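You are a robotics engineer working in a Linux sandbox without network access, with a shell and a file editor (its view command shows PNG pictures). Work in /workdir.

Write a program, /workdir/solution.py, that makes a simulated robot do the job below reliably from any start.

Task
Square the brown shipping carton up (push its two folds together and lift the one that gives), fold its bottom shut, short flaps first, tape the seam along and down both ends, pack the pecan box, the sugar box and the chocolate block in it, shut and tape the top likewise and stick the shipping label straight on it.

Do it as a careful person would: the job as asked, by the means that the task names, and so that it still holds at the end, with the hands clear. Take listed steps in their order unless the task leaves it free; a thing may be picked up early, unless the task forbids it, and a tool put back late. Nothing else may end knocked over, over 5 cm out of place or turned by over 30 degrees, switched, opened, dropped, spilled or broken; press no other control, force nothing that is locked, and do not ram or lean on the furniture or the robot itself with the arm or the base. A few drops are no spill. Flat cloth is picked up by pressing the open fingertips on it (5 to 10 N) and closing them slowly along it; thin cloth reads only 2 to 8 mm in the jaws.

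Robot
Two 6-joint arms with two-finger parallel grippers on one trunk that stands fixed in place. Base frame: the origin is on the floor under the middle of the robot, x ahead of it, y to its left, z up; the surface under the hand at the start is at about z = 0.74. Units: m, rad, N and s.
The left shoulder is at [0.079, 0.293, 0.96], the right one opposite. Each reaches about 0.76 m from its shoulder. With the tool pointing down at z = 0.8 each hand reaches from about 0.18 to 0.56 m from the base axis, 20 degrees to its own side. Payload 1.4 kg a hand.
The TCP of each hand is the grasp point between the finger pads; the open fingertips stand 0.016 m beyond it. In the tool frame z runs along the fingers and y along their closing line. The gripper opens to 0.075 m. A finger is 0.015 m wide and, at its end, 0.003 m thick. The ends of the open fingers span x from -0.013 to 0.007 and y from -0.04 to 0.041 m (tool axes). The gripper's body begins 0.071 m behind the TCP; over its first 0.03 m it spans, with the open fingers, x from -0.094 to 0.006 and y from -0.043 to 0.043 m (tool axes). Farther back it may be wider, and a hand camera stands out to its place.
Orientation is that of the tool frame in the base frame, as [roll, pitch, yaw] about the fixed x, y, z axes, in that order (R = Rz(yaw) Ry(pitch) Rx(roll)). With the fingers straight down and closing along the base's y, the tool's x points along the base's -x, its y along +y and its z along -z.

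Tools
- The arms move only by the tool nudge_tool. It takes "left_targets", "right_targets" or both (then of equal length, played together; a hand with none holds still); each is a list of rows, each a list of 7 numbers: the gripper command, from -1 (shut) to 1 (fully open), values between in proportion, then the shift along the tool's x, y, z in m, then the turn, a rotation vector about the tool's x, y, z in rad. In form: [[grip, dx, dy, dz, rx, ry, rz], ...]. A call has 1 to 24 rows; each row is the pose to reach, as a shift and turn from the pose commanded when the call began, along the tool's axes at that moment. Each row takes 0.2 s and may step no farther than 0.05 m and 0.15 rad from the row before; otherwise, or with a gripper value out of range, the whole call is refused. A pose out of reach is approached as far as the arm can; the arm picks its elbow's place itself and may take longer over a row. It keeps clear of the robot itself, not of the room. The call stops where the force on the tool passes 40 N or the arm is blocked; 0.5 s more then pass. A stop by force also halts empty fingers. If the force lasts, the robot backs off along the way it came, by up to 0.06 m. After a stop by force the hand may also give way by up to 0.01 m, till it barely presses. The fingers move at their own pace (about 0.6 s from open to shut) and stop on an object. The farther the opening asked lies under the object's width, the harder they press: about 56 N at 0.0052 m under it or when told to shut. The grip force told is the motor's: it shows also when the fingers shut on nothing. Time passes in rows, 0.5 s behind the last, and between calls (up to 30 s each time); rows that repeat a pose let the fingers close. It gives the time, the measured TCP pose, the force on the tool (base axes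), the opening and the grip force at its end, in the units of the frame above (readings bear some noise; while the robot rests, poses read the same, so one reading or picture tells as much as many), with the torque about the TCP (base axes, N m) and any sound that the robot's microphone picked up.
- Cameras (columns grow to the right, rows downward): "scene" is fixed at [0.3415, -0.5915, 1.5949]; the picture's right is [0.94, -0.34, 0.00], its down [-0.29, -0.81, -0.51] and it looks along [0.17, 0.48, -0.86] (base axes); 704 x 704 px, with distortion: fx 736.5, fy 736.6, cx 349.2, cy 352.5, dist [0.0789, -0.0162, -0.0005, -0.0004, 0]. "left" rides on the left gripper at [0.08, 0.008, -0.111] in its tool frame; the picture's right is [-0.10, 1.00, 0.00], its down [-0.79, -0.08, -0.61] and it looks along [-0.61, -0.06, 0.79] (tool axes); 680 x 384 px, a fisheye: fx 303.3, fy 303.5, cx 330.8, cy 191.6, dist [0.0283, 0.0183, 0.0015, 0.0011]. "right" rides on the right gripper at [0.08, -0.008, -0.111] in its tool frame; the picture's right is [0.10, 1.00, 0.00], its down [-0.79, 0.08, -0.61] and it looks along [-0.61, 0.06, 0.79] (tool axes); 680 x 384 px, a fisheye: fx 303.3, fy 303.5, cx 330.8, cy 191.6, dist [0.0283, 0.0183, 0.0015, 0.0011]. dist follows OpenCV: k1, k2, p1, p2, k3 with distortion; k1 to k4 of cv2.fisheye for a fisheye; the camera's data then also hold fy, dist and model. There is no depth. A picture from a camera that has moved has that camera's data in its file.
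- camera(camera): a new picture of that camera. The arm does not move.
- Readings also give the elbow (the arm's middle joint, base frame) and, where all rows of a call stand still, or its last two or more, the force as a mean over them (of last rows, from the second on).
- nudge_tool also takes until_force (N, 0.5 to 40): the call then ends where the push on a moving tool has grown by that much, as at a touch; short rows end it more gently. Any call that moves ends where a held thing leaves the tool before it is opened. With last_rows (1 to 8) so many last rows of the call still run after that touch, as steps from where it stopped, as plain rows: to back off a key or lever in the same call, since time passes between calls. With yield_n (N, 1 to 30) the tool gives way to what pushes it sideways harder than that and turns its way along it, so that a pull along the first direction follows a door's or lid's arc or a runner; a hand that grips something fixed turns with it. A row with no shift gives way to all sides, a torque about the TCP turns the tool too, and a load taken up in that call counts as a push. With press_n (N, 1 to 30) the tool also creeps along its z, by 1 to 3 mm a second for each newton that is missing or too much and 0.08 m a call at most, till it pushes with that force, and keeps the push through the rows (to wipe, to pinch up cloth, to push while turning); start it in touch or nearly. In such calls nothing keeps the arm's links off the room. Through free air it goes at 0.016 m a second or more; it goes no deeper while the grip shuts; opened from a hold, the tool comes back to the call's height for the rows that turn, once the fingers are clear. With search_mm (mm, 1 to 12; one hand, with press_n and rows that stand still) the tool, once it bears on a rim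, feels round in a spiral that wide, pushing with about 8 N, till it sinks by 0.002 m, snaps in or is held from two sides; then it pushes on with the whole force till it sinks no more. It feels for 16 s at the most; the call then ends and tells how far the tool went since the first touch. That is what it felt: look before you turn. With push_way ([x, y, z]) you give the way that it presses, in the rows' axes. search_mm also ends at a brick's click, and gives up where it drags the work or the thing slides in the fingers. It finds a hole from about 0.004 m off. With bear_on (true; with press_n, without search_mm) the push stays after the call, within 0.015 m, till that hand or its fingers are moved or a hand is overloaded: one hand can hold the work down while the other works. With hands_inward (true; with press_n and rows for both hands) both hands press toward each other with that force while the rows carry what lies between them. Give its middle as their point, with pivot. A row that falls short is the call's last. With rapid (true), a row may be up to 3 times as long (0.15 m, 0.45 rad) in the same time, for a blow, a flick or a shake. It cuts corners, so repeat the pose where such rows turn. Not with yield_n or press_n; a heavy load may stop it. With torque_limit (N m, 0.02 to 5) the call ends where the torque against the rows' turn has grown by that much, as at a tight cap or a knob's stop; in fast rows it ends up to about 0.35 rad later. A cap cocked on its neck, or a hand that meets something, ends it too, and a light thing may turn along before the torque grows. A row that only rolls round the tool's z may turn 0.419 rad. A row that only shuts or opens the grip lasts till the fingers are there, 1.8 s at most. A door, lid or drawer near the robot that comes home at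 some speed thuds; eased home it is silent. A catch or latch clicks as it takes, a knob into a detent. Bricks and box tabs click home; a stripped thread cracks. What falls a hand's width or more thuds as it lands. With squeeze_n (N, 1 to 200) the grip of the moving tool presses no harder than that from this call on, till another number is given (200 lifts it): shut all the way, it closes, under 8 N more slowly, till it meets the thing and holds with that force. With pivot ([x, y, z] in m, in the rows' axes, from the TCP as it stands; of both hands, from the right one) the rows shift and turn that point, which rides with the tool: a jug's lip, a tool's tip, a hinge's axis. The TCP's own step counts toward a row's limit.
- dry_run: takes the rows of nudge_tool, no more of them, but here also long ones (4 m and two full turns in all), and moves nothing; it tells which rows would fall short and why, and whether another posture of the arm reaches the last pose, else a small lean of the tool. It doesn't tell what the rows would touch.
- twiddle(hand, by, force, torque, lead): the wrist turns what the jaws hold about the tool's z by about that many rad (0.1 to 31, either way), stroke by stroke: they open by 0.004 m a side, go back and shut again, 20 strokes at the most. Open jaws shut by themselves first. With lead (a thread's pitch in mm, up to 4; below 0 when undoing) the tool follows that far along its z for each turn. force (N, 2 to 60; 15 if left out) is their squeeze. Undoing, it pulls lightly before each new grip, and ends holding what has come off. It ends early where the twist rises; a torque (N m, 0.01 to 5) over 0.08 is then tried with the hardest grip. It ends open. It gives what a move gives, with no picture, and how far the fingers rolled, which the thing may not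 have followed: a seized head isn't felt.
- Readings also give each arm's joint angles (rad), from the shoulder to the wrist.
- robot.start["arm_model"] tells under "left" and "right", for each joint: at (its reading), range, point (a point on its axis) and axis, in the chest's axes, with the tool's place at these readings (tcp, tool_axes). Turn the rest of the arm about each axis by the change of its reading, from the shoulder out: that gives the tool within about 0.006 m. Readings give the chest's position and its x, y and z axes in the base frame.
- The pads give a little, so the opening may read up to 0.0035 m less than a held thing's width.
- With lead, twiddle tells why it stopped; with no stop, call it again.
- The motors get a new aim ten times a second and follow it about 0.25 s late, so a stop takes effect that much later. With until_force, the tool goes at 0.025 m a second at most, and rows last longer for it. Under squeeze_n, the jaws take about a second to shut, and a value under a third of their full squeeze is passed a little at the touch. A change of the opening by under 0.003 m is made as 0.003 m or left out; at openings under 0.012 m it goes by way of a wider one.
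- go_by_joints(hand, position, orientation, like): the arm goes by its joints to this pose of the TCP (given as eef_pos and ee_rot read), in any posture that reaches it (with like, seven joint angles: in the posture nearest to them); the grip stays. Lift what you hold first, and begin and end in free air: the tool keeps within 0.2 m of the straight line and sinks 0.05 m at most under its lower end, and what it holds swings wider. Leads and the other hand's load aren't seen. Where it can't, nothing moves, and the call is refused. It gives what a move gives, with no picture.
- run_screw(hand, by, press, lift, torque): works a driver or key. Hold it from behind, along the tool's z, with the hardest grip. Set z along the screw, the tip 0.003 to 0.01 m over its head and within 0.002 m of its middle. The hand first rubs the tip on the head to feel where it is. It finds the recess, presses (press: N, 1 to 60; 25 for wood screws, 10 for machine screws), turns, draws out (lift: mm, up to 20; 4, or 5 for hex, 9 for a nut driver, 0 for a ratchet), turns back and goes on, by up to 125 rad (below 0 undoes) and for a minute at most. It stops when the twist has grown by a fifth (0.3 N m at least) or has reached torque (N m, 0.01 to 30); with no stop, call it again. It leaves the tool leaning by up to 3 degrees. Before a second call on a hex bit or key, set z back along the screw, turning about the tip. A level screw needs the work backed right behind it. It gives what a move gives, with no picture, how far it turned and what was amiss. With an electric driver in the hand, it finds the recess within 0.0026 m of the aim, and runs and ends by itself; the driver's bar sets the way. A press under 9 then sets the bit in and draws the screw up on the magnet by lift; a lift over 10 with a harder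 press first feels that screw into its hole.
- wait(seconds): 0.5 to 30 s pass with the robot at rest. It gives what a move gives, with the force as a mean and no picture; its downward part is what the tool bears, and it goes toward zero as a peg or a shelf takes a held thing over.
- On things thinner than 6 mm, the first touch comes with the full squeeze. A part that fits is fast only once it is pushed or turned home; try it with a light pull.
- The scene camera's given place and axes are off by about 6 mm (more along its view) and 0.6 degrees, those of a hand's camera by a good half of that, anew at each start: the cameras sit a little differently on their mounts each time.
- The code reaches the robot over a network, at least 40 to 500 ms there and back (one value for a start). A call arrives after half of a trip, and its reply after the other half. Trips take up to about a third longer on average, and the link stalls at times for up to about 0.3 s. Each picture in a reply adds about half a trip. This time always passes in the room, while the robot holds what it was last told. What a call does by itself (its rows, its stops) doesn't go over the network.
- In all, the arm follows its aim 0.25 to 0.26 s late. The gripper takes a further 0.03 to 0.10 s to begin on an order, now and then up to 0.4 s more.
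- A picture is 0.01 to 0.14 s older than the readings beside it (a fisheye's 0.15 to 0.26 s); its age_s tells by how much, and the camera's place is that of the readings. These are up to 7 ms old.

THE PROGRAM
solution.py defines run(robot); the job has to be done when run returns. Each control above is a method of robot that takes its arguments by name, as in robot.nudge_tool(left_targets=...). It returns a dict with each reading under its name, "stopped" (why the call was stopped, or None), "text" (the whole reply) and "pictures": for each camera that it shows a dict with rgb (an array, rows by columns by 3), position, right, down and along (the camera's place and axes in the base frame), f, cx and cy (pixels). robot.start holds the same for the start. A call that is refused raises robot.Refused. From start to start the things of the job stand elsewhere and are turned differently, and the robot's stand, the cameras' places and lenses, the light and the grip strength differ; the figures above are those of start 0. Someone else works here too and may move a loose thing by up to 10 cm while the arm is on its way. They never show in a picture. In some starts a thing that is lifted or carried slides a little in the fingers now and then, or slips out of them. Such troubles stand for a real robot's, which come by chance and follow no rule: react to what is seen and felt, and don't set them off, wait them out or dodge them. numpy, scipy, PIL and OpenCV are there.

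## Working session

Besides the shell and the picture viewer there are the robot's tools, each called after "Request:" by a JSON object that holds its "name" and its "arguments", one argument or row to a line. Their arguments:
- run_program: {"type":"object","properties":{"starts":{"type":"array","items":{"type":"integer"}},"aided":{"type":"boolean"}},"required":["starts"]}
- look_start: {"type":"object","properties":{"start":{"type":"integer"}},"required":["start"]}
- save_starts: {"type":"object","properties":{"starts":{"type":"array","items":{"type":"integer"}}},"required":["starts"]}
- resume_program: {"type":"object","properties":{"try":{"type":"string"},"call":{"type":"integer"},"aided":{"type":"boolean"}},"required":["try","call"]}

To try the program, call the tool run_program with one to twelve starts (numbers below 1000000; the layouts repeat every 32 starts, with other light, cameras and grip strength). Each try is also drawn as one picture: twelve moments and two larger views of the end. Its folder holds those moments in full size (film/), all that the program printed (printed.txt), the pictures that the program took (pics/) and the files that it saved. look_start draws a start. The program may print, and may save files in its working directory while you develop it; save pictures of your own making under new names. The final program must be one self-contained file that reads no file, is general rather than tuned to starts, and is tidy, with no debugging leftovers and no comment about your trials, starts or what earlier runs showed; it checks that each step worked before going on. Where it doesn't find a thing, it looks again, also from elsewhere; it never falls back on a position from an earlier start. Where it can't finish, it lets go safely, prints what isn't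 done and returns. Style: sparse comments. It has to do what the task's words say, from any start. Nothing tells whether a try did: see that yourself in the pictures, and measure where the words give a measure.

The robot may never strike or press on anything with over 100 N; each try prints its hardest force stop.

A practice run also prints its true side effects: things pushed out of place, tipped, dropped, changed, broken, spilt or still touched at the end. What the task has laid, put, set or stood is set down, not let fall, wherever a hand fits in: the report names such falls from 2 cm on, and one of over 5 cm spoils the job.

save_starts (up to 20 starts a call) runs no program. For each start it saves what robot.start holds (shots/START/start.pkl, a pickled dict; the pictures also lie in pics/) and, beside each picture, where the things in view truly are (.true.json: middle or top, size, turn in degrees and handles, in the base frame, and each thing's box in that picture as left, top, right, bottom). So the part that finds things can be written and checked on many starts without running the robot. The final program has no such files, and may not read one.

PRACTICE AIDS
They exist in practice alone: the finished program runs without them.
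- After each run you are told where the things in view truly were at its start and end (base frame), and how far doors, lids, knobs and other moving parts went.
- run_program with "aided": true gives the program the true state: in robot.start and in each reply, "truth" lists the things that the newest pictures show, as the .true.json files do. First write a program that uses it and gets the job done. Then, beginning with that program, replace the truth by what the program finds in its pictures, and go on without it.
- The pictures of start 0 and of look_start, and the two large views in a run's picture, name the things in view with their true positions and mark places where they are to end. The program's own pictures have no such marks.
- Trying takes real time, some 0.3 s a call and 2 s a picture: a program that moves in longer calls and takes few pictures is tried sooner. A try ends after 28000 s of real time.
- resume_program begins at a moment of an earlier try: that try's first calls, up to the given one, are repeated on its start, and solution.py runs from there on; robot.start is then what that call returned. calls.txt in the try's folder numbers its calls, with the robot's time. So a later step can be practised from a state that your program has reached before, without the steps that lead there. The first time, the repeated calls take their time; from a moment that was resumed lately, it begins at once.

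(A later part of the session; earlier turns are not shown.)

```bash
cd /workdir/dev; cat kin.py cam.py mot.py plan.py
```

```text
import pickle, time
import numpy as np
import cv2
from scipy.spatial.transform import Rotation as Rot
np.set_printoptions(precision=4, suppress=True, linewidth=200)

X, Y, Z = np.eye(3)
rad, deg = np.radians, np.degrees
def vec(*a): return np.array(a, float)
def rpy(r): return Rot.from_euler('xyz', r).as_matrix()
def to_rpy(R): return Rot.from_matrix(R).as_euler('xyz')
def rotv(v): return Rot.from_rotvec(np.asarray(v, float)).as_matrix()
def logr(R): return Rot.from_matrix(R).as_rotvec()
def unit(v):
    v = np.asarray(v, float); return v / np.linalg.norm(v)
def frame(z, x):
    z = unit(z); x = np.asarray(x, float); x = unit(x - z * (x @ z))
    return np.column_stack([x, np.cross(z, x), z])
def Rz(d): return rotv(Z * rad(d))
def Ry(d): return rotv(Y * rad(d))
def Rx(d): return rotv(X * rad(d))
DOWN = frame([0, 0, -1], [-1, 0, 0])
SIDE = {'left': 1, 'right': -1}
LO = vec(-2.583, -1.536, 0.035, -1.536, 0.035, -2.059)
HI = vec(3.019, 2.059, 3.054, 1.536, 3.107, 2.059)

def ik(h, p, R):
    """Joint angles for a tool pose, and the least distance to a joint limit (below 0: out of reach)."""
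    s = SIDE[h]
    w = p - 0.1663 * R[:, 2] - 0.044 * R[:, 0] - vec(0.06, 0.3 * s, 0.96)
    az = np.arctan2(w[1], w[0])
    e, n = vec(np.cos(az), np.sin(az), 0), vec(-np.sin(az), np.cos(az), 0)
    z = R[:, 2]
    pitch = np.arctan2(z @ e, z[2]) % (2 * np.pi)
    q5 = np.arccos(np.clip(-s * (z @ n), -1, 1))
    a = w @ e - 0.02 - 0.074 * np.sin(pitch)
    b = w[2] - 0.074 * np.cos(pitch)
    l1, l2, off = 0.264, np.hypot(0.06, 0.245), np.arctan2(0.06, 0.245)
    c = (a * a + b * b - l1 * l1 - l2 * l2) / (2 * l1 * l2)
    bend = np.arccos(np.clip(c, -1, 1))
    q2 = np.arctan2(a, b) - np.arctan2(l2 * np.sin(bend), l1 + l2 * np.cos(bend))
    q3 = bend + off
    q4 = pitch - q2 - q3
    x0 = np.cos(pitch) * e - np.sin(pitch) * Z
    q6 = -s * np.arctan2(R[:, 0] @ np.cross(z, x0), R[:, 0] @ x0)
    q = vec(-s * az, q2, q3, q4, q5, q6)
    margin = min((q - LO).min(), (HI - q).min(), bend - 0.15 if c < 1 else (1 - c) * 3 - 0.15)
    return q, margin

def links(h, q):
    s = SIDE[h]; az = -s * q[0]
    e = vec(np.cos(az), np.sin(az), 0)
    d = lambda t: np.sin(t) * e + np.cos(t) * Z
    sh = vec(0.06, 0.3 * s, 0.96) + 0.02 * e
    el = sh + 0.264 * d(q[1])
    j4 = el + 0.245 * d(q[1] + q[2]) - 0.06 * d(q[1] + q[2] + np.pi / 2)
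    return sh, el, j4, j4 + 0.074 * d(q[1] + q[2] + q[3])

STIFF = vec(80, 80, 80, 10, 10, 10)

def fk(h, q):
    s = SIDE[h]
    R = rotv(Z * -s * q[0]) @ rotv(Y * (q[1] + q[2] + q[3])) @ rotv(X * s * (np.pi / 2 - q[4])) @ rotv(Z * -s * q[5])
    return links(h, q)[3] + 0.1663 * R[:, 2] + 0.044 * R[:, 0], R

def axes(h, q):
    s = SIDE[h]
    sh, el, j4, w = links(h, q)
    A = rotv(Z * -s * q[0]); B = A @ rotv(Y * (q[1] + q[2] + q[3]))
    z = B @ rotv(X * s * (np.pi / 2 - q[4])) @ Z
    return np.array([vec(0.06, 0.3 * s, 0.96), sh, el, j4, w, w]), np.array([-s * Z, A @ Y, A @ Y, A @ Y, -s * B @ X, -s * z])

def torques(h, q, point, force):
    P, A = axes(h, q)
    return np.einsum('ij,ij->i', A, np.cross(point - P, force))

def loaded(h, p, R, *loads):
    """The pose to command so that the soft arm rests at (p, R) while it exerts these (point, force) loads."""
    q = ik(h, p, R)[0]
    return fk(h, q + sum(torques(h, q, a, f) for a, f in loads) / STIFF)

class Cam:
    def __init__(self, pic):
        self.rgb = np.asarray(pic['rgb']) if 'rgb' in pic else None
        self.p = np.array(pic['position'], float)
        u, _, v = np.linalg.svd(np.column_stack([pic['right'], pic['down'], pic['along']]))
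        self.R = u @ v
        self.f = vec(pic['f'], pic.get('fy', pic['f']))
        self.c = vec(pic['cx'], pic['cy'])
        self.k = np.array(pic.get('dist', [0] * 5), float)
        self.fisheye = pic.get('model') == 'fisheye'

    def project(self, P):
        q = (np.asarray(P, float) - self.p) @ self.R
        k = self.k
        if self.fisheye:
            r = np.maximum(np.hypot(q[..., 0], q[..., 1]), 1e-9)
            t = np.arctan2(r, q[..., 2]); t2 = t * t
            uv = q[..., :2] * (t * (1 + t2 * (k[0] + t2 * (k[1] + t2 * (k[2] + t2 * k[3])))) / r)[..., None]
        else:
            x, y = np.moveaxis(np.clip(q[..., :2] / np.maximum(q[..., 2:], 1e-3), -1.2, 1.2), -1, 0)
            r2 = x * x + y * y
            g = 1 + r2 * (k[0] + r2 * (k[1] + r2 * k[4]))
            uv = np.stack([x * g + 2 * k[2] * x * y + k[3] * (r2 + 2 * x * x), y * g + k[2] * (r2 + 2 * y * y) + 2 * k[3] * x * y], -1)
        return uv * self.f + self.c

    def rays(self, uv):
        m = (np.asarray(uv, float) - self.c) / self.f
        k = self.k
        if self.fisheye:
            r = np.maximum(np.linalg.norm(m, axis=-1), 1e-9); t = r.copy()
            for _ in range(12):
                t2 = t * t
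                t = r / (1 + t2 * (k[0] + t2 * (k[1] + t2 * (k[2] + t2 * k[3]))))
            d = np.concatenate([m * (np.sin(t) / r)[..., None], np.cos(t)[..., None]], -1)
        else:
            K = np.array([[self.f[0], 0, self.c[0]], [0, self.f[1], self.c[1]], [0, 0, 1]])
            n = cv2.undistortPoints(np.asarray(uv, float).reshape(-1, 1, 2), K, k).reshape(m.shape)
            d = np.concatenate([n, np.ones_like(n[..., :1])], -1)
            d /= np.linalg.norm(d, axis=-1, keepdims=True)
        return d @ self.R.T

    def hit(self, uv, z):
        d = self.rays(uv)
        return self.p + d * ((z - self.p[2]) / np.minimum(d[..., 2:], -1e-6))

    def flat(self, origin, ex, ey, nx, ny, img=None):
        """The picture resampled on a plane: pixel (column i, row j) is origin + i ex + j ey."""
        P = origin + np.arange(nx)[None, :, None] * ex + np.arange(ny)[:, None, None] * ey
        uv = self.project(P).astype(np.float32)
        return cv2.remap(self.rgb if img is None else img, uv[..., 0], uv[..., 1], cv2.INTER_LINEAR)

LOG = []

class Bot:
    def __init__(self, robot):
        self.robot = robot
        self.r = robot.start
        self.cmd = {h: self.pose(h) for h in SIDE}
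        self.grip = {h: float(np.clip(self.r[h + '_width'] / 0.0375 - 1, -1, 1)) for h in SIDE}
        for h in SIDE:
            if self.r[h + '_gripper_force'] > 5: self.grip[h] = -1.0
        self.truth = {}
        self.n = 0
        self.note(robot.start)

    def note(self, r):
        for t in r.get('truth') or []:
            self.truth[t['name'].replace('brown shipping carton', 'c')] = t

    def pose(self, h):
        return np.array(self.r[h + '_eef_pos']), rpy(self.r[h + '_ee_rot'])

    def force(self, h):
        return np.array(self.r.get(h + '_mean force', self.r[h + '_contact_force']))

    def show(self, tag, hands=SIDE):
        s = '#%d %s t=%.0f' % (self.n, tag, self.r['time'])
        for h in hands:
            p, R = self.pose(h)
            s += ' | %s p%s e%s a%s F%s w%.4f' % (h[0], np.round(p, 3), np.round((p - self.cmd[h][0]) * 1000).astype(int), np.round(deg(logr(R @ self.cmd[h][1].T)), 1), np.round(self.force(h), 0), self.r[h + '_width'])
        if self.r.get('stopped'): s += ' STOP ' + str(self.r['stopped'])
        for k in self.r:
            if 'sound' in k or 'hear' in k: s += ' %s:%s' % (k, self.r[k])
        print(s)

    def look(self, cam):
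        r = self.robot.camera(camera=cam); self.n += 1
        self.note(r)
        return r['pictures'][cam]

    def wait(self, s):
        self.r = self.robot.wait(seconds=s); self.n += 1

    def jump(self, h, p, R):
        self.r = self.robot.go_by_joints(hand=h, position=[float(v) for v in p], orientation=[float(v) for v in to_rpy(R)])
        self.n += 1
        self.cmd[h] = (np.array(p, float), R)

    def move(self, left=None, right=None, step=0.03, turn=0.12, hold=0, grip=None, **kw):
        """Runs through the poses (place, axes[, grip]) given for each hand; False if the robot stopped on the way."""
        ways = {h: (w if isinstance(w, list) else [w]) for h, w in (('left', left), ('right', right)) if w is not None}
        self.grip.update(grip or {})
        rows = {h: [] for h in ways}
        at = {h: (*self.cmd[h], self.grip[h]) for h in ways}
        for i in range(max(map(len, ways.values()))):
            to = {h: (*w[min(i, len(w) - 1)], at[h][2])[:3] for h, w in ways.items()}
            spin = {h: logr(to[h][1] @ at[h][1].T) for h in ways}
            n = max(1, *(int(np.ceil(max(np.linalg.norm(to[h][0] - at[h][0]) / step, np.linalg.norm(spin[h]) / turn) - 1e-6)) for h in ways))
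            for h in ways:
                (p, R, g), (p1, _, g1) = at[h], to[h]
                rows[h] += [(p + (p1 - p) * t, rotv(spin[h] * t) @ R, g + (g1 - g) * t) for t in np.arange(1, n + 1) / n]
            at = to
        for h in ways:
            rows[h] += [rows[h][-1]] * hold
            worst = min((ik(h, *r[:2]) for r in rows[h]), key=lambda a: a[1])
            if worst[1] < 0: print('   limit', h, round(worst[1], 3), worst[0])
        total = len(next(iter(rows.values())))
        calls = -(-total // 24)
        for c in range(calls):
            part = {h: rows[h][c * total // calls:(c + 1) * total // calls] for h in ways}
            args = {}
            for h in ways:
                p0, R0 = self.cmd[h]
                args[h + '_targets'] = [[float(np.clip(g, -1, 1)), *map(float, R0.T @ (p - p0)), *map(float, logr(R0.T @ R))] for p, R, g in part[h]]
            self.r = self.robot.nudge_tool(**args, **kw); self.n += 1
            LOG.append(({h: part[h][-1] if h in part else self.cmd[h] for h in SIDE}, {k: v for k, v in self.r.items() if k not in ('pictures', 'truth', 'text')}))
            for h in ways:
                self.cmd[h] = part[h][-1][:2]
                self.grip[h] = part[h][-1][2]
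            short = [v for k, v in self.r.items() if 'out of reach' in k]
            if short: raise RuntimeError(short[0])
            if self.r['stopped']:
                self.cmd = {h: self.pose(h) for h in SIDE}
                return False
        return True

    def go(self, h, *poses, grip=None, **kw):
        return self.move(**{h: list(poses)}, grip=None if grip is None else {h: grip}, **kw)

    def by(self, h, d, **kw):
        return self.go(h, (self.cmd[h][0] + np.asarray(d, float), self.cmd[h][1]), **kw)

    def jaws(self, h, g, **kw):
        return self.go(h, self.cmd[h], grip=g, **kw)

def opening(w): return w / 0.0375 - 1

def tell(b, *cams):
    b.truth = {}
    for c in cams: b.look(c)
    T = b.truth
    s = ' '.join('%s=%.1f' % (''.join(w[0] for w in n.split()[1:]), t['now']) for n, t in T.items() if 'now' in t)
    for n in ('c', 'c inside'):
        if n in T: s += ' %s %s y%s t%s' % (n, T[n].get('centre', T[n].get('top')), T[n]['yaw'], T[n].get('tilt'))
    print('   T:', s)

TABLE = 0.74

def box(centre, size, R=np.eye(3)):
    return np.asarray(centre, float), np.asarray(R, float), np.asarray(size, float) / 2

def distance(b, P):
    d = np.abs((P - b[0]) @ b[1]) - b[2]
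    return np.linalg.norm(np.maximum(d, 0), axis=-1) + np.minimum(d.max(-1), 0)

def balls(a, b, n, r, r2=None):
    return np.column_stack([np.linspace(a, b, n), np.linspace(r, r if r2 is None else r2, n)])

def hand_balls(width):
    """The gripper as balls (x, y, z, radius) in the tool frame."""
    parts = [balls([-0.044, 0, -0.11], [-0.044, 0, -0.15], 3, 0.03), balls([0, 0, -0.118], [0.08, 0, -0.115], 6, 0.01, 0.019)]
    for s in (-1, 1):
        y = s * width / 2
        parts += [balls([x0, y + s * 0.002, 0.012], [x1, y + s * 0.012, -0.052], 7, 0.005, 0.013)
                  for x0, x1 in ((0.002, -0.005), (-0.004, -0.044), (-0.008, -0.083))]
    parts += [balls([-0.081, y, -0.086], [-0.007, y, -0.086], 5, 0.017) for y in (-0.029, 0, 0.029)]
    return np.vstack(parts)

def arm_balls(h, q, hand):
    p, R = fk(h, q)
    sh, el, j4, w = links(h, q)
    top = unit(np.cross(axes(h, q)[1][1], w - j4))
    rest = [balls(sh, el, 5, 0.05), balls(el, j4, 8, 0.05, 0.04), balls(j4, w, 2, 0.04), balls(w - 0.03 * top, w - 0.065 * top, 2, 0.037)]
    return np.vstack([np.column_stack([p + hand[:, :3] @ R.T, hand[:, 3]]), *rest])

TRUNK = [box([0, 0, 0.5], [0.12, 0.12, 1.0]), box([0, 0, 0.96], [0.09, 0.4, 0.1])]

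def clearance(B, boxes, other=None):
    gap = min((distance(b, B[:, :3]) - B[:, 3]).min() for b in boxes)
    if other is not None:
        gap = min(gap, (np.linalg.norm(B[:, None, :3] - other[None, :, :3], axis=-1) - B[:, None, 3] - other[None, :, 3]).min())
    return gap

def find_way(q0, q1, room, want=0.03):
    """Joint angles to pass from q0 to q1 so that room(q) stays over want, or over what the ends have."""
    weight = vec(0.45, 0.45, 0.35, 0.25, 0.2, 0.1)
    span = lambda a, b: np.linalg.norm((a - b) * weight)
    ends = [(q, room(q) - 0.003) for q in (q0, q1)]
    def ok(q):
        return room(q) > min(want, *(r + 0.15 * span(q, e) for e, r in ends))
    def free(a, b):
        n = int(span(a, b) / 0.015) + 1
        return all(ok(a + (b - a) * k / n) for k in sorted(range(1, n + 1), key=lambda k: -(k & -k)))
    if free(q0, q1): return [q1]
    rng = np.random.default_rng(0)
    trees = [[(q0, None)], [(q1, None)]]
    def trace(t, i): return [] if i is None else trace(t, t[i][1]) + [t[i][0]]
    for k in range(1500):
        a, b = trees[k % 2], trees[1 - k % 2]
        aim = np.clip(q0 + (q1 - q0) * rng.random() + rng.normal(size=6) * 0.45, LO + 0.15, HI - 0.15)
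        i = min(range(len(a)), key=lambda i: span(a[i][0], aim))
        q = a[i][0] + (aim - a[i][0]) * min(1, rng.choice([0.04, 0.15]) / span(a[i][0], aim))
        if q[2] < 0.45 or not free(a[i][0], q): continue
        a.append((q, i))
        j = min(range(len(b)), key=lambda j: span(b[j][0], q))
        if free(q, b[j][0]):
            way = trace(a, len(a) - 1) + trace(b, j)[::-1]
            way = way[::-1] if k % 2 else way
            short, i = [], 0
            while i < len(way) - 1:
                i = next(j for j in range(len(way) - 1, i, -1) if j == i + 1 or free(way[i], way[j]))
                short.append(way[i])
            return short

class Mover(Bot):
    def __init__(self, robot):
        super().__init__(robot)
        self.world = {'table': box([0.75, 0, TABLE - 0.05], [1.2, 2.0, 0.1])}
        self.held = {h: np.zeros((0, 4)) for h in SIDE}

    def shape(self, h, width=None):
        return np.vstack([hand_balls(self.r[h + '_width'] if width is None else width), self.held[h]])

    def room(self, h, skip=(), width=None, alone=False):
        """A function of the joint angles: how far this arm stays from everything else."""
        o = 'left' if h == 'right' else 'right'
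        other = None if alone else arm_balls(o, ik(o, *self.pose(o))[0], self.shape(o))
        hand = self.shape(h, width)
        boxes = [b for n, b in self.world.items() if not n.startswith(skip)]
        def gap(q):
            B = arm_balls(h, q, hand)
            return min(clearance(B, boxes, other), clearance(B[:len(hand)], TRUNK))
        return gap

    def travel(self, h, p, R, want=0.03, step=0.04, turn=0.14):
        q0, (q1, margin) = ik(h, *self.cmd[h])[0], ik(h, p, R)
        if margin < 0: raise RuntimeError('the %s hand cannot reach %s' % (h, p.round(2)))
        room = self.room(h)
        way = find_way(q0, q1, room, want) or find_way(q0, q1, room, want / 3)
        if way is None: raise RuntimeError('no free way for the %s hand' % h)
        poses, last = [], self.cmd[h]
        for a, b in zip([q0] + way, way):
            fine = [fk(h, q) for q in np.linspace(a, b, int(np.abs(b - a).max() / 0.01) + 2)]
            for pose, ahead in zip(fine, fine[1:] + [None]):
                if ahead is None or np.linalg.norm(ahead[0] - last[0]) > step or np.linalg.norm(logr(ahead[1] @ last[1].T)) > turn:
                    poses.append(pose); last = pose
        return self.go(h, *poses, step=0.049, turn=0.149)
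```

```bash
cd /workdir/dev; cat aid.py box.py tp.py mk.py
```

```text
import base64, sys
OUT = []
def say(*a):
    s = ' '.join(str(np.round(x, 3)) if isinstance(x, (np.ndarray, float)) else str(x) for x in a)
    OUT.append(s); print(s)

def true_carton(b, *cams):
    """(centre, axes a w h, wall angle, flap angles) from the aids."""
    b.truth = {}
    for c in cams or ('scene', 'left', 'right'):
        b.look(c)
        T = b.truth
        walls = [n for n in T if n.endswith('wall')]
        if walls and any('flap' in n for n in T) and not cams: break
    if not walls: return None
    h = -unit(T[walls[0]]['axis'])
    a = None
    for n, t in T.items():
        if 'flap' not in n: continue
        s = n.split(); ax = np.array(t['axis']) * (1 if s[2] == 'top' else -1)
        if s[1] in ('front', 'back'): a = ax * (1 if s[1] == 'back' else -1); break
        a = np.cross(ax * (1 if s[1] == 'left' else -1), h) * -1
    a = unit(a - h * (a @ h)); w = np.cross(h, a)
    th = T[walls[0]]['now'] if 'back' not in walls[0] else 180 - T[walls[0]]['now']
    s = -np.cos(rad(th)) * a + np.sin(rad(th)) * w
    off = {'left': 0.11175 * a, 'right': -0.11175 * a, 'back': 0.08175 * s}
    c = np.mean([np.array(T[n]['centre']) - off[n.split()[1]] for n in walls], 0)
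    flaps = {''.join(x[0] for x in n.split()[1:3]): round(t['now']) for n, t in sorted(T.items()) if 'flap' in n}
    return c, np.column_stack([a, w, h]), th, flaps

def report(b, tag, *cams):
    k = true_carton(b, *cams)
    if k is None: say(tag, 'not seen'); return
    c, K, th, fl = b.last_k = k
    say(tag, 'c', c, 'a', K[:, 0].round(2), 'h', K[:, 2].round(2), 'th', round(th), ' '.join('%s%d' % x for x in fl.items() if abs(x[1]) > 1))
    return k

def state(b, tag):
    s = '#%d %s' % (b.n, tag)
    for h in SIDE:
        p, R = b.pose(h)
        s += ' %s%s F%s w%.3f' % (h[0], (p + 0.016 * R[:, 2]).round(3), b.force(h).round(), b.r[h + '_width'])
    say(s + (' STOP ' + b.r['stopped'][:90] if b.r.get('stopped') else ''))

def checkpoint(job, name):
    d = {k: v for k, v in job.__dict__.items() if k not in ('robot', 'r')}
    pickle.dump(d, open('ck_%s.pkl' % name, 'wb'))
    say('CK', name, 'call', job.n)

def harness(job, body):
    if STATE: job.__dict__.update(pickle.loads(base64.b64decode(STATE)))
    try: body(job)
    except Exception:
        import traceback; say(traceback.format_exc()[-700:])
    pickle.dump(LOG, open('log.pkl', 'wb'))
    print(' ' * 3000 + '\n' + '\n'.join(OUT[-40:]))

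def true_world(b, start):
    for n, t in start.items():
        if n in ('pecan box', 'sugar box', 'chocolate block', 'label feeder', 'red tape gun'):
            b.world[n] = box(t['centre'], t['size'], Rz(t['yaw']))

def carton_boxes(b, c, K, lo=0.1355, hi=0.1355):
    b.world['carton'] = box(c + K[:, 2] * (hi - lo) / 2, [0.227, 0.167, lo + hi], K)

def check(b, h, poses, tag='', skip=('carton',), width=None):
    room = b.room(h, skip, width)
    r = [(room(ik(h, *p)[0]), ik(h, *p)[1]) for p in poses]
    say('  chk', tag, h, 'room %.3f margin %.2f' % (min(x[0] for x in r), min(x[1] for x in r)))

import itertools
LENGTH, WIDTH, HEIGHT, FLAP, CARD = 0.22, 0.16, 0.111, 0.08, 0.0035
TIP = vec(0, 0, 0.016)
HEEL = vec(-0.013, 0, 0.016)

def touch(h, point, R, force=(0, 0, 0), at=TIP):
    """The command that brings the tool's point `at` to `point`, pushing with `force`."""
    return loaded(h, point - R @ at, R, (point, np.asarray(force, float)))

class Carton:
    """A squared carton. u runs along the seam to the left, v across it away from the robot."""
    def __init__(self, centre, yaw):
        self.c, self.yaw = np.array(centre, float), yaw
        self.R = Rz(yaw)
        self.v, self.u = self.R[:, 0], self.R[:, 1]
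        self.top = self.c[2] + HEIGHT / 2
        self.angles = {'left': 0, 'right': 0, 'near': 0, 'far': 0}

    def at(self, v, u, z):
        return vec(self.c[0], self.c[1], self.top + z) + v * self.v + u * self.u

    def flap(self, name, angle):
        """Hinge middle, direction from the hinge to the free edge, and outward normal."""
        out, reach, z = {'left': (self.u, LENGTH / 2, -CARD), 'right': (-self.u, LENGTH / 2, -CARD),
                         'far': (self.v, WIDTH / 2, 0), 'near': (-self.v, WIDTH / 2, 0)}[name]
        c, s = np.cos(rad(angle)), np.sin(rad(angle))
        return self.at(0, 0, z) + reach * out, c * Z - s * out, c * out + s * Z

    def plates(self):
        boxes = {}
        for name, angle in self.angles.items():
            hinge, d, n = self.flap(name, angle)
            wide = WIDTH if name in SIDE else LENGTH
            boxes['carton flap ' + name] = box(hinge + d * FLAP / 2, [FLAP, wide, CARD], frame(n, d))
            n = self.flap(name, 0)[2]
            boxes['carton wall ' + name] = box(vec(hinge[0], hinge[1], (hinge[2] + TABLE) / 2), [hinge[2] - TABLE, wide, CARD], frame(n, Z))
        return boxes

def seen(b, tag):
    c, K, th, fl = report(b, tag)
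    a = K[:, 0] * np.sign(K[1, 0])
    return Carton(c, deg(np.arctan2(a[1], a[0])) - 90)

def model(b, k):
    b.world = {n: x for n, x in b.world.items() if not n.startswith('carton')}
    b.world.update(k.plates())

def gaps(b, h, poses, skip=(), width=0.0, tag=''):
    """Least clearance by obstacle, for checking a plan."""
    hand = b.shape(h, width); out = {}
    for pose in poses:
        q, m = ik(h, *pose[:2]); out['margin'] = min(out.get('margin', 9), m)
        B = arm_balls(h, q, hand)
        for n, x in b.world.items():
            if not n.startswith(skip): out[n] = min(out.get(n, 9), clearance(B, [x]))
    print('  gaps', tag, h, {n.replace('carton ', ''): round(float(g), 3) for n, g in out.items() if g < 0.02 or n == 'margin'})

def pinch(k, name, angle, along, lean, roll, depth=0.025, back=0):
    """A pose of the jaws across a flap; lean turns the fingers in the flap's plane."""
    hinge, d, n = k.flap(name, angle)
    side = k.u if name in ('near', 'far') else k.v
    z = -d * np.cos(rad(lean)) + side * np.sin(rad(lean))
    return hinge + (FLAP - depth) * d + along * side - back * z, np.column_stack([np.cross(roll * n, z), roll * n, z])

def margin(h, poses):
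    return min(ik(h, *pose[:2])[1] for pose in poses)

def swivel(b, k, centre, yaw):
    steps = [Carton([*(k.c[:2] + (vec(*centre) - k.c[:2]) * t), k.c[2]], k.yaw + (yaw - k.yaw) * t) for t in np.linspace(0, 1, 5)]
    def plan(h, name, along, lean, flex, roll):
        way = [pinch(s, name, flex, along, lean, roll) for s in steps]
        way = [pinch(k, name, flex, along, lean, roll, back=0.06), *way, pinch(steps[-1], name, flex, along, lean, roll, back=0.06)]
        return min(0.4, margin(h, way)) - abs(flex) * 0.005 - abs(along) - abs(lean) * 0.001, h, way, (name, along, lean, flex, roll)
    m, h, way, o = max((plan(*o) for o in itertools.product(SIDE, ('near', 'far'), (-0.05, 0, 0.05), (-40, -20, 0, 20, 40), (0, -12), (1, -1))), key=lambda r: r[0])
    b.jaws(h, 0.5); b.travel(h, *way[0]); b.go(h, way[1], step=0.015); b.jaws(h, -1)
    say(m, h, o); b.go(h, *way[2:-1], step=0.015, turn=0.1); state(b, 'swung'); report(b, 'swung'); b.jaws(h, 0.5); report(b, 'opened'); b.go(h, way[-1])

def leaning(k, h, pitch, lean):
    """Tool axes with the jaws closing across the seam and the hand leaning out over its own end."""
    s, Q = SIDE[h], k.R @ Ry(-pitch)
    z, y = Q @ vec(0, -s * np.sin(rad(lean)), -np.cos(rad(lean))), s * Q @ X
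    return np.column_stack([np.cross(y, z), y, z])

def fork(k, h, angle, force=0, off=0, pitch=15, gap=0.075, pull=0, out=0):
    hinge, d, n = k.flap(h, angle)
    s = SIDE[h]
    point = hinge + 0.048 * d + (0.002 + off) * n + 0.045 * k.v + s * out * k.u
    finger = vec(np.interp(angle, [45, 70], [-0.005, 0.005]), -s * gap / 2, 0.016)
    R = leaning(k, h, pitch, 36)
    edge = k.flap('far', 0)[0] + 0.07 * Z + s * 0.09 * k.u
    return (*loaded(h, point - R @ finger, R, (point, -force * n), (edge, -pull * s * R[:, 1])), opening(gap))

def two_tips(k, h, angle, force=0, off=0):
    hinge, d, n = k.flap(h, angle)
    R = leaning(k, h, np.interp(angle, [25, 90], [18, 8]), np.interp(angle, [25, 90], [50, 40]))
    return touch(h, hinge + 0.052 * d + (0.002 + off) * n, R, -force * n, vec(np.interp(angle, [10, 50], [-0.013, 0.007]), 0, 0.016))

def poke(k, h, angle, force=0, off=0, v=-0.02):
    s = SIDE[h]; hinge, d, n = k.flap(h, angle)
    R = k.R @ Ry(-15) @ Rx(-s * np.interp(angle, [30, 100], [35, 22])) @ DOWN
    return touch(h, hinge + 0.055 * d + (0.004 + off) * n + v * k.v, R, -force * n)

def tuck(k, h, angle, force=0, off=0):
    hinge, d, n = k.flap(h, angle)
    return touch(h, hinge + 0.043 * d + (0.002 + off) * n + 0.01 * k.v, leaning(k, h, 8, np.interp(angle, [50, 135], [38, 25])), -force * n, vec(0.007, 0, 0.016))

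def shove(k, h, angle, force=0, off=0, u=0, tilt=None, r=0.055, side=0):
    """Shut fingers on this hand's long flap, with the seam running toward the robot."""
    s = SIDE[h]; hinge, d, n = k.flap('far' if h == 'left' else 'near', angle)
    R = k.R @ Rz(-90) @ Rx(-s * (np.interp(angle, [30, 90], [45, 30]) if tilt is None else tilt)) @ Ry(-20) @ DOWN
    return touch(h, hinge + r * d + (0.004 + off) * n + u * k.u, R, -force * n - s * side * k.v)

def span(k, u, force, v=0, z=0.002):
    return touch('left', k.at(v, u, z), k.R @ Rz(-90) @ Ry(-35) @ DOWN, -force * Z, vec(0.007, 0, 0.016))

ROLLER = vec(0.1415, -0.051, 0)
GUN_WEIGHT, GUN_MIDDLE = 4.4, vec(0.029, 0.003, 0)

def gun_grip(flipped, lean, along):
    """The tool's pose in the gun's frame."""
    return vec(along, -0.017, 0.001), frame(vec(np.sin(rad(lean)), 0, -np.cos(rad(lean))), X if flipped else -X)

def gun_tool(g, G, grip, force=(0, 0, 0), weight=GUN_WEIGHT):
    return loaded('right', g + G @ grip[0], G @ grip[1], (g + G @ ROLLER, np.asarray(force, float)), (g + G @ GUN_MIDDLE, weight * Z))

def gun_at(k, roller, beta):
    x = -k.u * np.cos(rad(beta)) - Z * np.sin(rad(beta))
    G = frame(-k.v, x)
    return roller - G @ ROLLER, G

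def gun_balls(grip):
    B = np.vstack([balls([-0.145, -0.017, 0], [-0.03, -0.017, 0], 7, 0.02), balls([0.08, -0.02, 0], ROLLER, 3, 0.028),
                   [[0.037 + 0.03 * np.cos(a), 0.0086 + 0.03 * np.sin(a), 0, 0.029] for a in np.arange(8) * np.pi / 4]])
    return np.column_stack([(B[:, :3] - grip[0]) @ grip[1], B[:, 3]])

def park(b, h):
    p, R = b.cmd[h]; b.go(h, (p - 0.04 * R[:, 2], R)); b.travel(h, vec(0.33, 0.3 * SIDE[h], 1.03), Ry(-25) @ DOWN)

def clasp(h, c, yaw, angle, clear=0.0, force=0, off=0):
    """Level fingers on a long wall: the left tip is a pivot, the open right jaws turn the carton about it."""
    c, Q = rolled(c, yaw, angle, clear)
    slant, lean = {'left': (14, 31), 'right': (angle + 48, np.interp(angle, [0, 30, 90], [11, 7, 4]))}[h]
    n, T = SIDE[h] * Q[:, 1], Rz(yaw - 90) @ Ry(slant)
    z, y = -n * np.cos(rad(lean)) + T[:, 0] * np.sin(rad(lean)), -T[:, 2]
    point = c + (WIDTH / 2 + CARD + 0.002 + off) * n - 0.035 * Q[:, 0] + 0.01 * Q[:, 2]
    return touch(h, point, np.column_stack([np.cross(y, z), y, z]), (0.5 * Z if clear > 0 else 0) - force * n)

def rolled(c, yaw, angle, clear=0.0):
    """Centre and axes of the carton, rolled forward from bottom up by angle, with its lowest edge clear of the table."""
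    s, k = np.sin(rad(angle)), np.cos(rad(angle))
    z = TABLE + clear + (LENGTH / 2 + CARD) * abs(s) + max((HEIGHT / 2 + FLAP) * k, -(HEIGHT / 2 + CARD) * k)
    return vec(c[0], c[1], z), Rz(yaw - 90) @ Ry(angle)
END, RIM = LENGTH / 2 + CARD + 0.012, 0.0135
def roller_truth(b,k,tag=''):
    for c in ('scene','left','right'):
        b.truth={}; b.look(c); t=b.truth.get('red tape gun')
        if t: break
    else: return None,None
    g=vec(*t['centre']); d=vec(*t['handles'][0])-g
    beta=deg(np.arctan2(d[2],d@k.u)+np.arctan2(0.017,0.0935)); side=deg(np.arcsin(d@k.v/0.095))
    G=gun_at(k,g,beta)[1]; r=g+G@ROLLER-k.at(0,0,0)-k.v*np.sin(rad(side))*0.14
    say('    true v%.3f u%.3f z%.3f b%.0f s%.0f'%(r@k.v,r@k.u,r[2],beta,side))
    return vec(r@k.v,r@k.u,r[2]),beta
class Taper:
    def __init__(s,b,k):
        s.b,s.k=b,k; s.f=gun_grip(True,10,-0.05); s.S=b.__dict__.setdefault('taper',dict(bias=np.zeros(3),shift=np.zeros(3),spin=np.zeros(3)))
    def now(s):
        p,R=s.b.pose('right'); G=R@s.f[1].T
        return s.k.R.T@(p+G@(ROLLER-s.f[0])-s.k.at(0,0,0))+s.S['bias'],G
    def pose(s,u,z,beta,fu=0,fz=0):
        k,S=s.k,s.S; r=k.at(*(vec(0,u,z)+S['shift']-S['bias']))
        G=rotv(S['spin'])@gun_at(k,r,beta)[1]
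        return gun_tool(r-G@ROLLER,G,s.f,fu*k.u+fz*Z)
    def push(s):
        b=s.b; p,R=b.pose('right'); G=R@s.f[1].T; g=p-G@s.f[0]; q=ik('right',p,R)[0]
        tau=(ik('right',*b.cmd['right'])[0]-q)*STIFF-torques('right',q,g+G@GUN_MIDDLE,GUN_WEIGHT*Z)
        W=1/vec(0.3,0.5,0.5,0.06,0.04,0.04)
        return np.linalg.lstsq(np.column_stack([torques('right',q,g+G@ROLLER,e)*W for e in s.k.R.T]),tau*W,rcond=None)[0]
    def go(s,u,z,beta,fu=0,fz=0,free=(1,1,1),gain=0.5):
        b=s.b; b.go('right',s.pose(u,z,beta,fu,fz),step=0.012,turn=0.06)
        r,G=s.now(); e=vec(0,u,z)-r; w=logr(gun_at(s.k,r,beta)[1]@G.T)
        s.S['shift']=np.clip(s.S['shift']+gain*e*free,-0.015,0.015); s.S['spin']=np.clip(s.S['spin']+gain*w,-0.05,0.05)
        say('%.3f %.3f %d'%(u,z,beta),(fu,fz),'e',(-e*1000).round().astype(int),'F',s.push().round(1),b.r.get('heard') or '',b.r['stopped'] or '')
        if np.abs(e).max()>0.03: raise RuntimeError('off')
        return r
import sys,glob,base64,pickle
# usage: mk.py [run:checkpoint] files...
a=sys.argv[1:]; st=''
if ':' in a[0]:
    run,ck=a.pop(0).split(':'); d=glob.glob(f'/workdir/runs/{run}*')[0]
    raw=open(f'{d}/ck_{ck}.pkl','rb').read(); st=base64.b64encode(raw).decode()
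s=''.join(open(f'/workdir/dev/{f}.py').read() for f in ['kin','cam','mot','plan','aid']+a)+f'\nSTATE={st!r}\n'
open('/workdir/solution.py','w').write(s); compile(s,'s','exec')
```

```bash
cd /workdir/dev; for f in e7 e10 e13 e15 e16; do echo "#### $f"; cat $f.py; done
```

```text
#### e7
def hinge(b,*cams):
    for c in cams:
        tell(b,c)
        w=[x['now'] if 'back' not in n else 180-x['now'] for n,x in b.truth.items() if 'wall' in n]
        if w: return w[0]
def run(robot):
    b = Bot(robot)
    cx, yl = 0.42, 0.21
    corr={h:np.zeros(3) for h in SIDE}
    def P(h,p,tilt,F=(0,0,0)):
        R=Rx(-SIDE[h]*tilt)@Ry(-20)@DOWN
        return loaded(h,p+corr[h]-0.016*R[:,2],R,(p,vec(*F)))
    def tipof(h):
        p,R=b.pose(h); return p+0.016*R[:,2]
    b.move(left=[P('left',vec(cx,yl+0.022,z),7) for z in (0.86,0.736)], right=[P('right',vec(cx,yl-0.392,z),7) for z in (0.86,0.742)], grip={'left':-1,'right':-1})
    b.move(left=P('left',vec(cx,yl+0.010,0.738),7,(0,-3,-2)),right=P('right',vec(cx,yl-0.376,0.745),7,(0,3,0)),step=0.008)
    out=[]
    def AC(a):
        ya=yl-0.16*(1-np.cos(rad(min(a,90))))*np.clip((a-10)/20,0,1)
        return vec(cx,ya,0.7435),vec(cx,ya-0.22-0.16*np.cos(rad(a)),0.7435+0.16*np.sin(rad(a)))
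    def poses(F,a):
        A,C=AC(a)
        d=unit(A-C)
        tl=np.interp(a,[20,55,105],[7,15,57]); tr=np.interp(a,[20,90],[7,-15])
        up=np.clip((a-20)/15,0,1)
        return P('left',A+vec(0,0.010-0.006*up,-0.0055+0.008*up),tl,-F*d[1]*Y+Z*(-2*(1-up)-F*d[2]*up*0.7)-2*up*Y),P('right',C+vec(0,0.004,-0.008)+vec(0,-0.008,0)*np.clip((a-20)/70,0,1),tr,F*d)
    def note(tag):
        b.show(tag)
        t=hinge(b,'right','scene')
        c=b.truth.get('c',{})
        out.append('%s th%s L%s R%s f%s%s %s y%s t%s'%(tag,t,tipof('left').round(3),tipof('right').round(3),b.force('left')[1:].round(),b.force('right')[1:].round(),c.get('centre'),c.get('yaw'),c.get('tilt')))
        return t
    def step(F,a):
        l,r=poses(F,a)
        if not b.move(left=l,right=r,step=0.015): b.show('stop'); print('\n'.join(out)); raise SystemExit
        for h in SIDE: corr[h][0]-=0.4*(tipof(h)[0]-cx)
    for F in (10,16,20,24,26,28,30):
        step(F,11)
        if F>20 and note('F%d'%F)>6: break
    for F,a in ((26,14),(23,18),(20,24),(18,30),(16,38),(15,46),(14,55),(13,65),(12,75),(11,85),(10,95),(9,105)):
        step(F,a)
        if a>30:
            e=tipof('left')[1]-AC(a)[0][1]-0.005
            corr['left'][1]-=0.5*e
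        if a in (30,46,65,85,105): note('a%d'%a)
    def over(a,F=10):
        A,C=AC(a)
        phi=np.interp(a,[105,135],[22,5])
        return P('right',C+vec(0,-0.006,-0.006),-20,F*vec(0,np.sin(rad(phi)),-np.cos(rad(phi))))
    b.go('right',over(110,11),step=0.015)
    p,R=b.pose('left'); b.go('left',(p-0.1*R[:,2],R),(vec(0.42,0.32,0.93),Ry(-20)@DOWN)); note('alone')
    for top,hold in ((135,0),(135,10),(155,0)):
        b.go('right',*[over(a) for a in np.linspace(110,top,4)],step=0.015)
        if hold: b.wait(hold)
        note('over%d'%top)
        b.go('right',*[over(a,F) for a,F in ((110,5),(90,0),(75,-1),(60,-2))],step=0.015); note(' back')
        b.go('right',*[over(a,F) for a,F in ((75,0),(90,4),(105,11))],step=0.015)
    b.go('right',*[over(a,F) for a,F in ((90,0),(75,-1),(60,-2))],step=0.015); note(' back')
    print(' '*1200+'\n'+'\n'.join(out))
#### e10
def tip_pose(h,p,R,F=(0,0,0)):
    return loaded(h,p-0.016*R[:,2],R,(p,np.asarray(F,float)))
def flapgrip(K,c,psi,flex,along=0,back=0):
    a,w,h=K.T
    hinge=c+0.082*w-0.0555*h+along*a
    hf=np.cos(rad(flex))*h-np.sin(rad(flex))*w
    z=np.cos(rad(psi))*hf+np.sin(rad(psi))*a
    y=-unit(np.cross(hf,a))
    return hinge-0.058*hf-back*z, np.column_stack([np.cross(y,z),y,z])
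def body(b):
    for n,c,sz,y in (('pecan',[0.436,0.316,0.762],[0.115,0.055,0.045],87),('sugar',[0.275,-0.273,0.762],[0.1,0.052,0.044],75),('choc',[0.29,0.36,0.753],[0.085,0.05,0.026],-92),('feeder',[0.53,0.31,0.777],[0.12,0.146,0.075],-90),('gun',[0.489,-0.316,0.769],[0.307,0.125,0.058],10),('leaflet',[0.78,0.02,0.87],[0.19,0.42,0.265],0)):
        b.world[n]=box(c,sz,Rz(y))
    c,K,th,_=report(b,'start'); carton_boxes(b,c,K)
    p,R=flapgrip(K,c,35,15); p[2]=c[2]+0.082
    b.jaws('right',1)
    b.travel('right',p-0.07*R[:,2],R)
    b.go('right',(p,R),step=0.015); b.jaws('right',-1); state(b,'grip'); report(b,'grip')
    ways=[]
    for phi in np.linspace(15,99,8):
        yaw=np.interp(phi,[50,99],[0,-30])
        z=0.76+0.083*abs(np.cos(rad(phi-9)))+0.1355*np.sin(rad(phi-9))
        ways.append(flapgrip(Rz(yaw)@rotv(K[:,0]*rad(phi-9))@K,vec(c[0],c[1],z),35,9))
    b.go('right',*ways[:4]); report(b,'mid')
    b.go('right',*ways[4:]); state(b,'hang'); report(b,'hang')
    K1=Rz(-30)@rotv(K[:,0]*np.pi/2)@K; c1=vec(c[0],c[1],0.874)
    b.go('right',flapgrip(K1,c1,35,0),step=0.01); report(b,'down')
    K1=Rz(30)@K1
    b.go('right',flapgrip(K1,c1,35,-15),step=0.01); report(b,'yawed')
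    b.jaws('right',1); p,R=b.cmd['right']; b.go('right',(p-0.07*R[:,2],R))
    c,K,th,_=report(b,'free')
    carton_boxes(b,c,K); checkpoint(b,'stood')
    a=K[:,0]; yaw=deg(np.arctan2(a[1],a[0]))-90
    def P(h,phi,off=0,F=0,r=0.055):
        s=SIDE[h]; f=rad(phi)
        d=np.cos(f)*Z-s*np.sin(f)*a; n=s*np.cos(f)*a+np.sin(f)*Z
        tip=c+s*0.11*a+0.052*Z+r*d+(0.0035+off)*n+Rz(yaw)@vec(-0.02,0,0)
        R=Rz(yaw)@Ry(-15)@Rx(-s*np.interp(phi,[0,90],[35,5]))@DOWN
        return loaded(h,tip+s*0.039*R[:,1]-0.016*R[:,2],R,(tip,-n*F))
    def both(*ways,**kw): return b.move(**{h:[P(h,*w) for w in ways] for h in SIDE},**kw)
    for h in SIDE:
        b.travel(h,*P(h,0,0.04)); check(b,h,[P(h,f) for f in (0,45,90,135)])
    both((0,0.03),grip={'left':1,'right':1}); state(b,'near')
    both((0,),(20,0,2),(45,0,4),step=0.015); state(b,'45'); report(b,'45')
    both((70,0,4),(90,0,3),step=0.015); state(b,'90'); report(b,'90')
    both((90,0.05),step=0.015); report(b,'off')
    both((90,0,2),(110,0,2),(135,0,2),step=0.015); state(b,'135'); report(b,'135')
    both((110,),(90,0.0),(90,0.05),step=0.015); report(b,'off')
    b.wait(10); report(b,'off10')
    checkpoint(b,'short')
def run(robot): harness(Mover(robot),body)
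#### e13
def body(b):
    k=seen(b,'start'); model(b,k)
    def both(f,*ways,**kw): return b.move(**{h:[f(k,h,**w) for w in ways] for h in SIDE},**kw)
    D=dict
    for h in SIDE:
        gaps(b,h,[poke(k,h,a) for a in (0,45,95)],('carton flap left','carton flap right'),0.0)
        gaps(b,h,[tuck(k,h,a) for a in (50,95,135)],('carton flap left','carton flap right'),0.0)
        b.jaws(h,-1); b.travel(h,*poke(k,h,0,off=0.03))
    for w in (D(angle=5,force=1),D(angle=10,force=2),D(angle=20,force=3),D(angle=35,force=4),D(angle=65,force=4),D(angle=95,force=4)):
        both(poke,w,step=0.015); state(b,w['angle']); r=report(b,'  ')
        if w['angle']==10: b.wait(5); r=report(b,'  wait')
        if r[2]<70: return
    both(poke,D(angle=70),D(angle=45,off=0.01),D(angle=20,off=0.04))
    k=seen(b,'pre'); k.angles.update(left=50,right=50); model(b,k); checkpoint(b,'pre')
    for h in SIDE: b.travel(h,*tuck(k,h,45,off=0.035))
    both(tuck,D(angle=50),D(angle=90,force=4),D(angle=115,force=5),D(angle=138,force=6),step=0.015); state(b,'135'); report(b,'135')
    b.wait(10)
    both(tuck,D(angle=110),D(angle=80),D(angle=50,off=0.03),step=0.015); k=seen(b,'tucked'); k.angles.update(left=70,right=70); model(b,k); checkpoint(b,'tucked')
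def run(robot): harness(Mover(robot),body)
#### e15
def gun_truth(b,tag='gun'):
    for c in ('scene','right','left'):
        b.truth={}; b.look(c); t=b.truth.get('red tape gun')
        if t: say(tag,t['centre'],t['yaw'],t['tilt']); return vec(*t['centre']),Rz(t['yaw'])
def park(b,h):
    p,R=b.cmd[h]; b.go(h,(p-0.04*R[:,2],R)); b.travel(h,vec(0.33,0.3*SIDE[h],1.03),Ry(-25)@DOWN)
def body(b):
    k=seen(b,'start'); k.angles.update(left=80,right=90); model(b,k)
    def both(f,*ways,**kw): return b.move(**{h:[f(k,h,**w) for w in ways] for h in SIDE},**kw)
    D=dict
    both(tuck,D(angle=70),D(angle=90,force=3),D(angle=115,force=5),step=0.015)
    a=145
    for i in range(6):
        b.move(left=tuck(k,'left',a,6),right=tuck(k,'right',130,5)); r=report(b,'tuck%d'%a); e=153-r[3].get('lb',153)
        if e<2: break
        a+=min(0.6*e,8)
    b.wait(12)
    both(tuck,D(angle=110),D(angle=80),D(angle=50,off=0.03),step=0.015); k=seen(b,'tucked'); k.angles.update(left=90,right=90); model(b,k)
    for h in SIDE: park(b,h)
    checkpoint(b,'tucked')
    swivel(b,k,(0.45,0.0),68)
    k=seen(b,'turned'); k.angles.update(left=90,right=90); model(b,k); checkpoint(b,'turned')
    for h in SIDE:
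        b.jaws(h,-1); b.travel(h,*shove(k,h,0,off=0.03))
    for w in (D(angle=10,force=3),D(angle=25,force=4),D(angle=45,force=5),D(angle=70,force=5),D(angle=90,force=7)):
        both(shove,w,step=0.015); state(b,w['angle']); r=report(b,'  ')
        if w['angle']==45 and min(r[3].get('bb',90),r[3].get('fb',90))<20: return
    k=seen(b,'shut'); k.angles.update(left=90,right=90,near=90,far=90); model(b,k)
    b.wait(10)
    b.move(right=shove(k,'right',90,8,u=-0.07,tilt=45,r=0.045),left=span(k,0.03,8,0.03),step=0.008); state(b,'aside'); report(b,'aside')
    b.go('left',(*span(k,0.03,8,0.03),-0.7),(*span(k,0.03,8,0.0),1),span(k,0.03,14),step=0.005); state(b,'span')
    p,R=b.cmd['right']; b.go('right',(p-0.06*R[:,2]+0.04*Z,R)); k=seen(b,'held'); k.angles.update(left=90,right=90,near=90,far=90); model(b,k); b.k=k.__dict__
    checkpoint(b,'held')
    g,G=vec(0.489,-0.316,0.769),Rz(10)
    n=gun_grip(False,20,-0.065); p,R=gun_tool(g,G,n,weight=0)
    b.jaws('right',0.5); b.travel('right',p-0.07*R[:,2],R); b.go('right',(p,R),step=0.015); b.jaws('right',-1); state(b,'gun')
    del b.world['gun']
    roll=g+G@vec(0.037,0.009,0)
    way=[(roll-Rz(y)@vec(0.037,0.009,0)+0.008*Z,Rz(y)) for y in np.linspace(10,75,5)]
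    b.go('right',*[gun_tool(*w,n) for w in way],step=0.015); state(b,'swung')
    g,G=way[-1][0]-0.008*Z,way[-1][1]; b.go('right',gun_tool(g,G,n,weight=0)); b.jaws('right',0.5)
    p,R=b.cmd['right']; b.go('right',(p-0.07*R[:,2],R))
    if 'Fake' not in str(b.robot): g,G=gun_truth(b)
    b.world['gun']=box(g,[0.307,0.125,0.058],G)
    f=gun_grip(True,10,-0.05); p,R=gun_tool(g,G,f,weight=0); say('flipped',ik('right',p,R)[1])
    b.travel('right',p-0.07*R[:,2],R); b.go('right',(p,R),step=0.015); b.jaws('right',-1); state(b,'gun'); b.look('right')
    b.go('right',gun_tool(g+0.1*Z,G,f),step=0.015); state(b,'lifted'); gun_truth(b)
    del b.world['gun']; b.held['right']=gun_balls(f)
    checkpoint(b,'gun')
def run(robot): harness(Mover(robot),body)
#### e16
def gun_truth(b,tag='gun'):
    for c in ('scene','right','left'):
        b.truth={}; b.look(c); t=b.truth.get('red tape gun')
        if t: say(tag,t['centre'],t['yaw'],t['tilt']); return vec(*t['centre']),Rz(t['yaw'])
def park(b,h):
    p,R=b.cmd[h]; b.go(h,(p-0.04*R[:,2],R)); b.travel(h,vec(0.33,0.3*SIDE[h],1.03),Ry(-25)@DOWN)
def body(b):
    k=seen(b,'start'); k.angles.update(left=90,right=90); model(b,k)
    def both(f,*ways,**kw): return b.move(**{h:[f(k,h,**w) for w in ways] for h in SIDE},**kw)
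    D=dict
    def tip(h): p,R=b.pose(h); return p+R@TIP
    for h,r in (('left',0.035),('right',0.062)):
        b.jaws(h,-1); b.travel(h,*shove(k,h,0,off=0.03,r=r))
    for f in (3,7,8.5,10,11.5,13):
        a=min(2.5*f,25)
        b.move(right=shove(k,'right',a,r=0.06/np.cos(rad(a)),side=f),left=shove(k,'left',f,r=0.035,side=f),step=0.015); state(b,f); t=report(b,'  ')
        gap=(tip('left')-tip('right'))@k.v; say('gap',gap)
        if gap<0.128: break
    for a,f,r in ((50,7,0.066),(70,7,0.062),(90,14,0.06)):
        c=f*np.cos(rad(a))
        b.move(right=shove(k,'right',a,f,r=r),left=shove(k,'left',c,c,r=0.035),step=0.015); state(b,a); t=report(b,'  ')
    if t[3].get('fb',0)<80: return
    k=seen(b,'half')
    b.go('left',shove(k,'left',0,off=0.01,r=0.035),shove(k,'left',0,off=0.01,r=0.062),step=0.015)
    g0=(k.at(0.084,0,0)-tip('right'))@k.v
    for f in (3,7,8.5,10,11.5,13):
        a=min(2.5*f,25)
        b.move(left=shove(k,'left',a,r=0.06/np.cos(rad(a)),side=f),right=shove(k,'right',90,17,r=0.06,side=min(5,0.7*f)),step=0.015); state(b,f); t=report(b,'  ')
        gap=g0-(tip('left')-tip('right'))@k.v; say('went',gap)
        if gap>0.034: break
    for a,f,r in ((50,7,0.066),(70,7,0.062),(90,8,0.055)):
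        c=f*np.cos(rad(a))
        b.move(left=shove(k,'left',a,f,r=r),right=shove(k,'right',90,15 if a<80 else 8,r=0.06,side=0.7*c),step=0.015); state(b,a); t=report(b,'  ')
    if t[3].get('bb',0)<80: return
    k=seen(b,'shut'); k.angles.update(left=90,right=90,near=90,far=90); model(b,k)
    b.wait(10)
    b.move(right=shove(k,'right',90,8,u=-0.07,tilt=45,r=0.045),left=span(k,0.03,8,0.03),step=0.008); state(b,'aside'); report(b,'aside')
    b.go('left',(*span(k,0.03,8,0.03),-0.7),(*span(k,0.03,8,0.0),1),span(k,0.03,14),step=0.005); state(b,'span')
    p,R=b.cmd['right']; b.go('right',(p-0.06*R[:,2]+0.04*Z,R)); k=seen(b,'held'); k.angles.update(left=90,right=90,near=90,far=90); model(b,k); b.k=k.__dict__
    checkpoint(b,'held')
    g,G=vec(0.489,-0.316,0.769),Rz(10)
    n=gun_grip(False,20,-0.065); p,R=gun_tool(g,G,n,weight=0)
    b.jaws('right',0.5); b.travel('right',p-0.07*R[:,2],R); b.go('right',(p,R),step=0.015); b.jaws('right',-1); state(b,'gun')
    del b.world['gun']
    roll=g+G@vec(0.037,0.009,0)
    way=[(roll-Rz(y)@vec(0.037,0.009,0)+0.008*Z,Rz(y)) for y in np.linspace(10,75,5)]
    b.go('right',*[gun_tool(*w,n) for w in way],step=0.015); state(b,'swung')
    g,G=way[-1][0]-0.008*Z,way[-1][1]; b.go('right',gun_tool(g,G,n,weight=0)); b.jaws('right',0.5)
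    p,R=b.cmd['right']; b.go('right',(p-0.07*R[:,2],R))
    if 'Fake' not in str(b.robot): g,G=gun_truth(b)
    b.world['gun']=box(g,[0.307,0.125,0.058],G)
    f=gun_grip(True,10,-0.05); p,R=gun_tool(g,G,f,weight=0); say('flipped',ik('right',p,R)[1])
    b.travel('right',p-0.07*R[:,2],R); b.go('right',(p,R),step=0.015); b.jaws('right',-1); state(b,'gun'); b.look('right')
    b.go('right',gun_tool(g+0.1*Z,G,f),step=0.015); state(b,'lifted'); gun_truth(b)
    del b.world['gun']; b.held['right']=gun_balls(f)
    checkpoint(b,'gun')
def run(robot): harness(Mover(robot),body)
```

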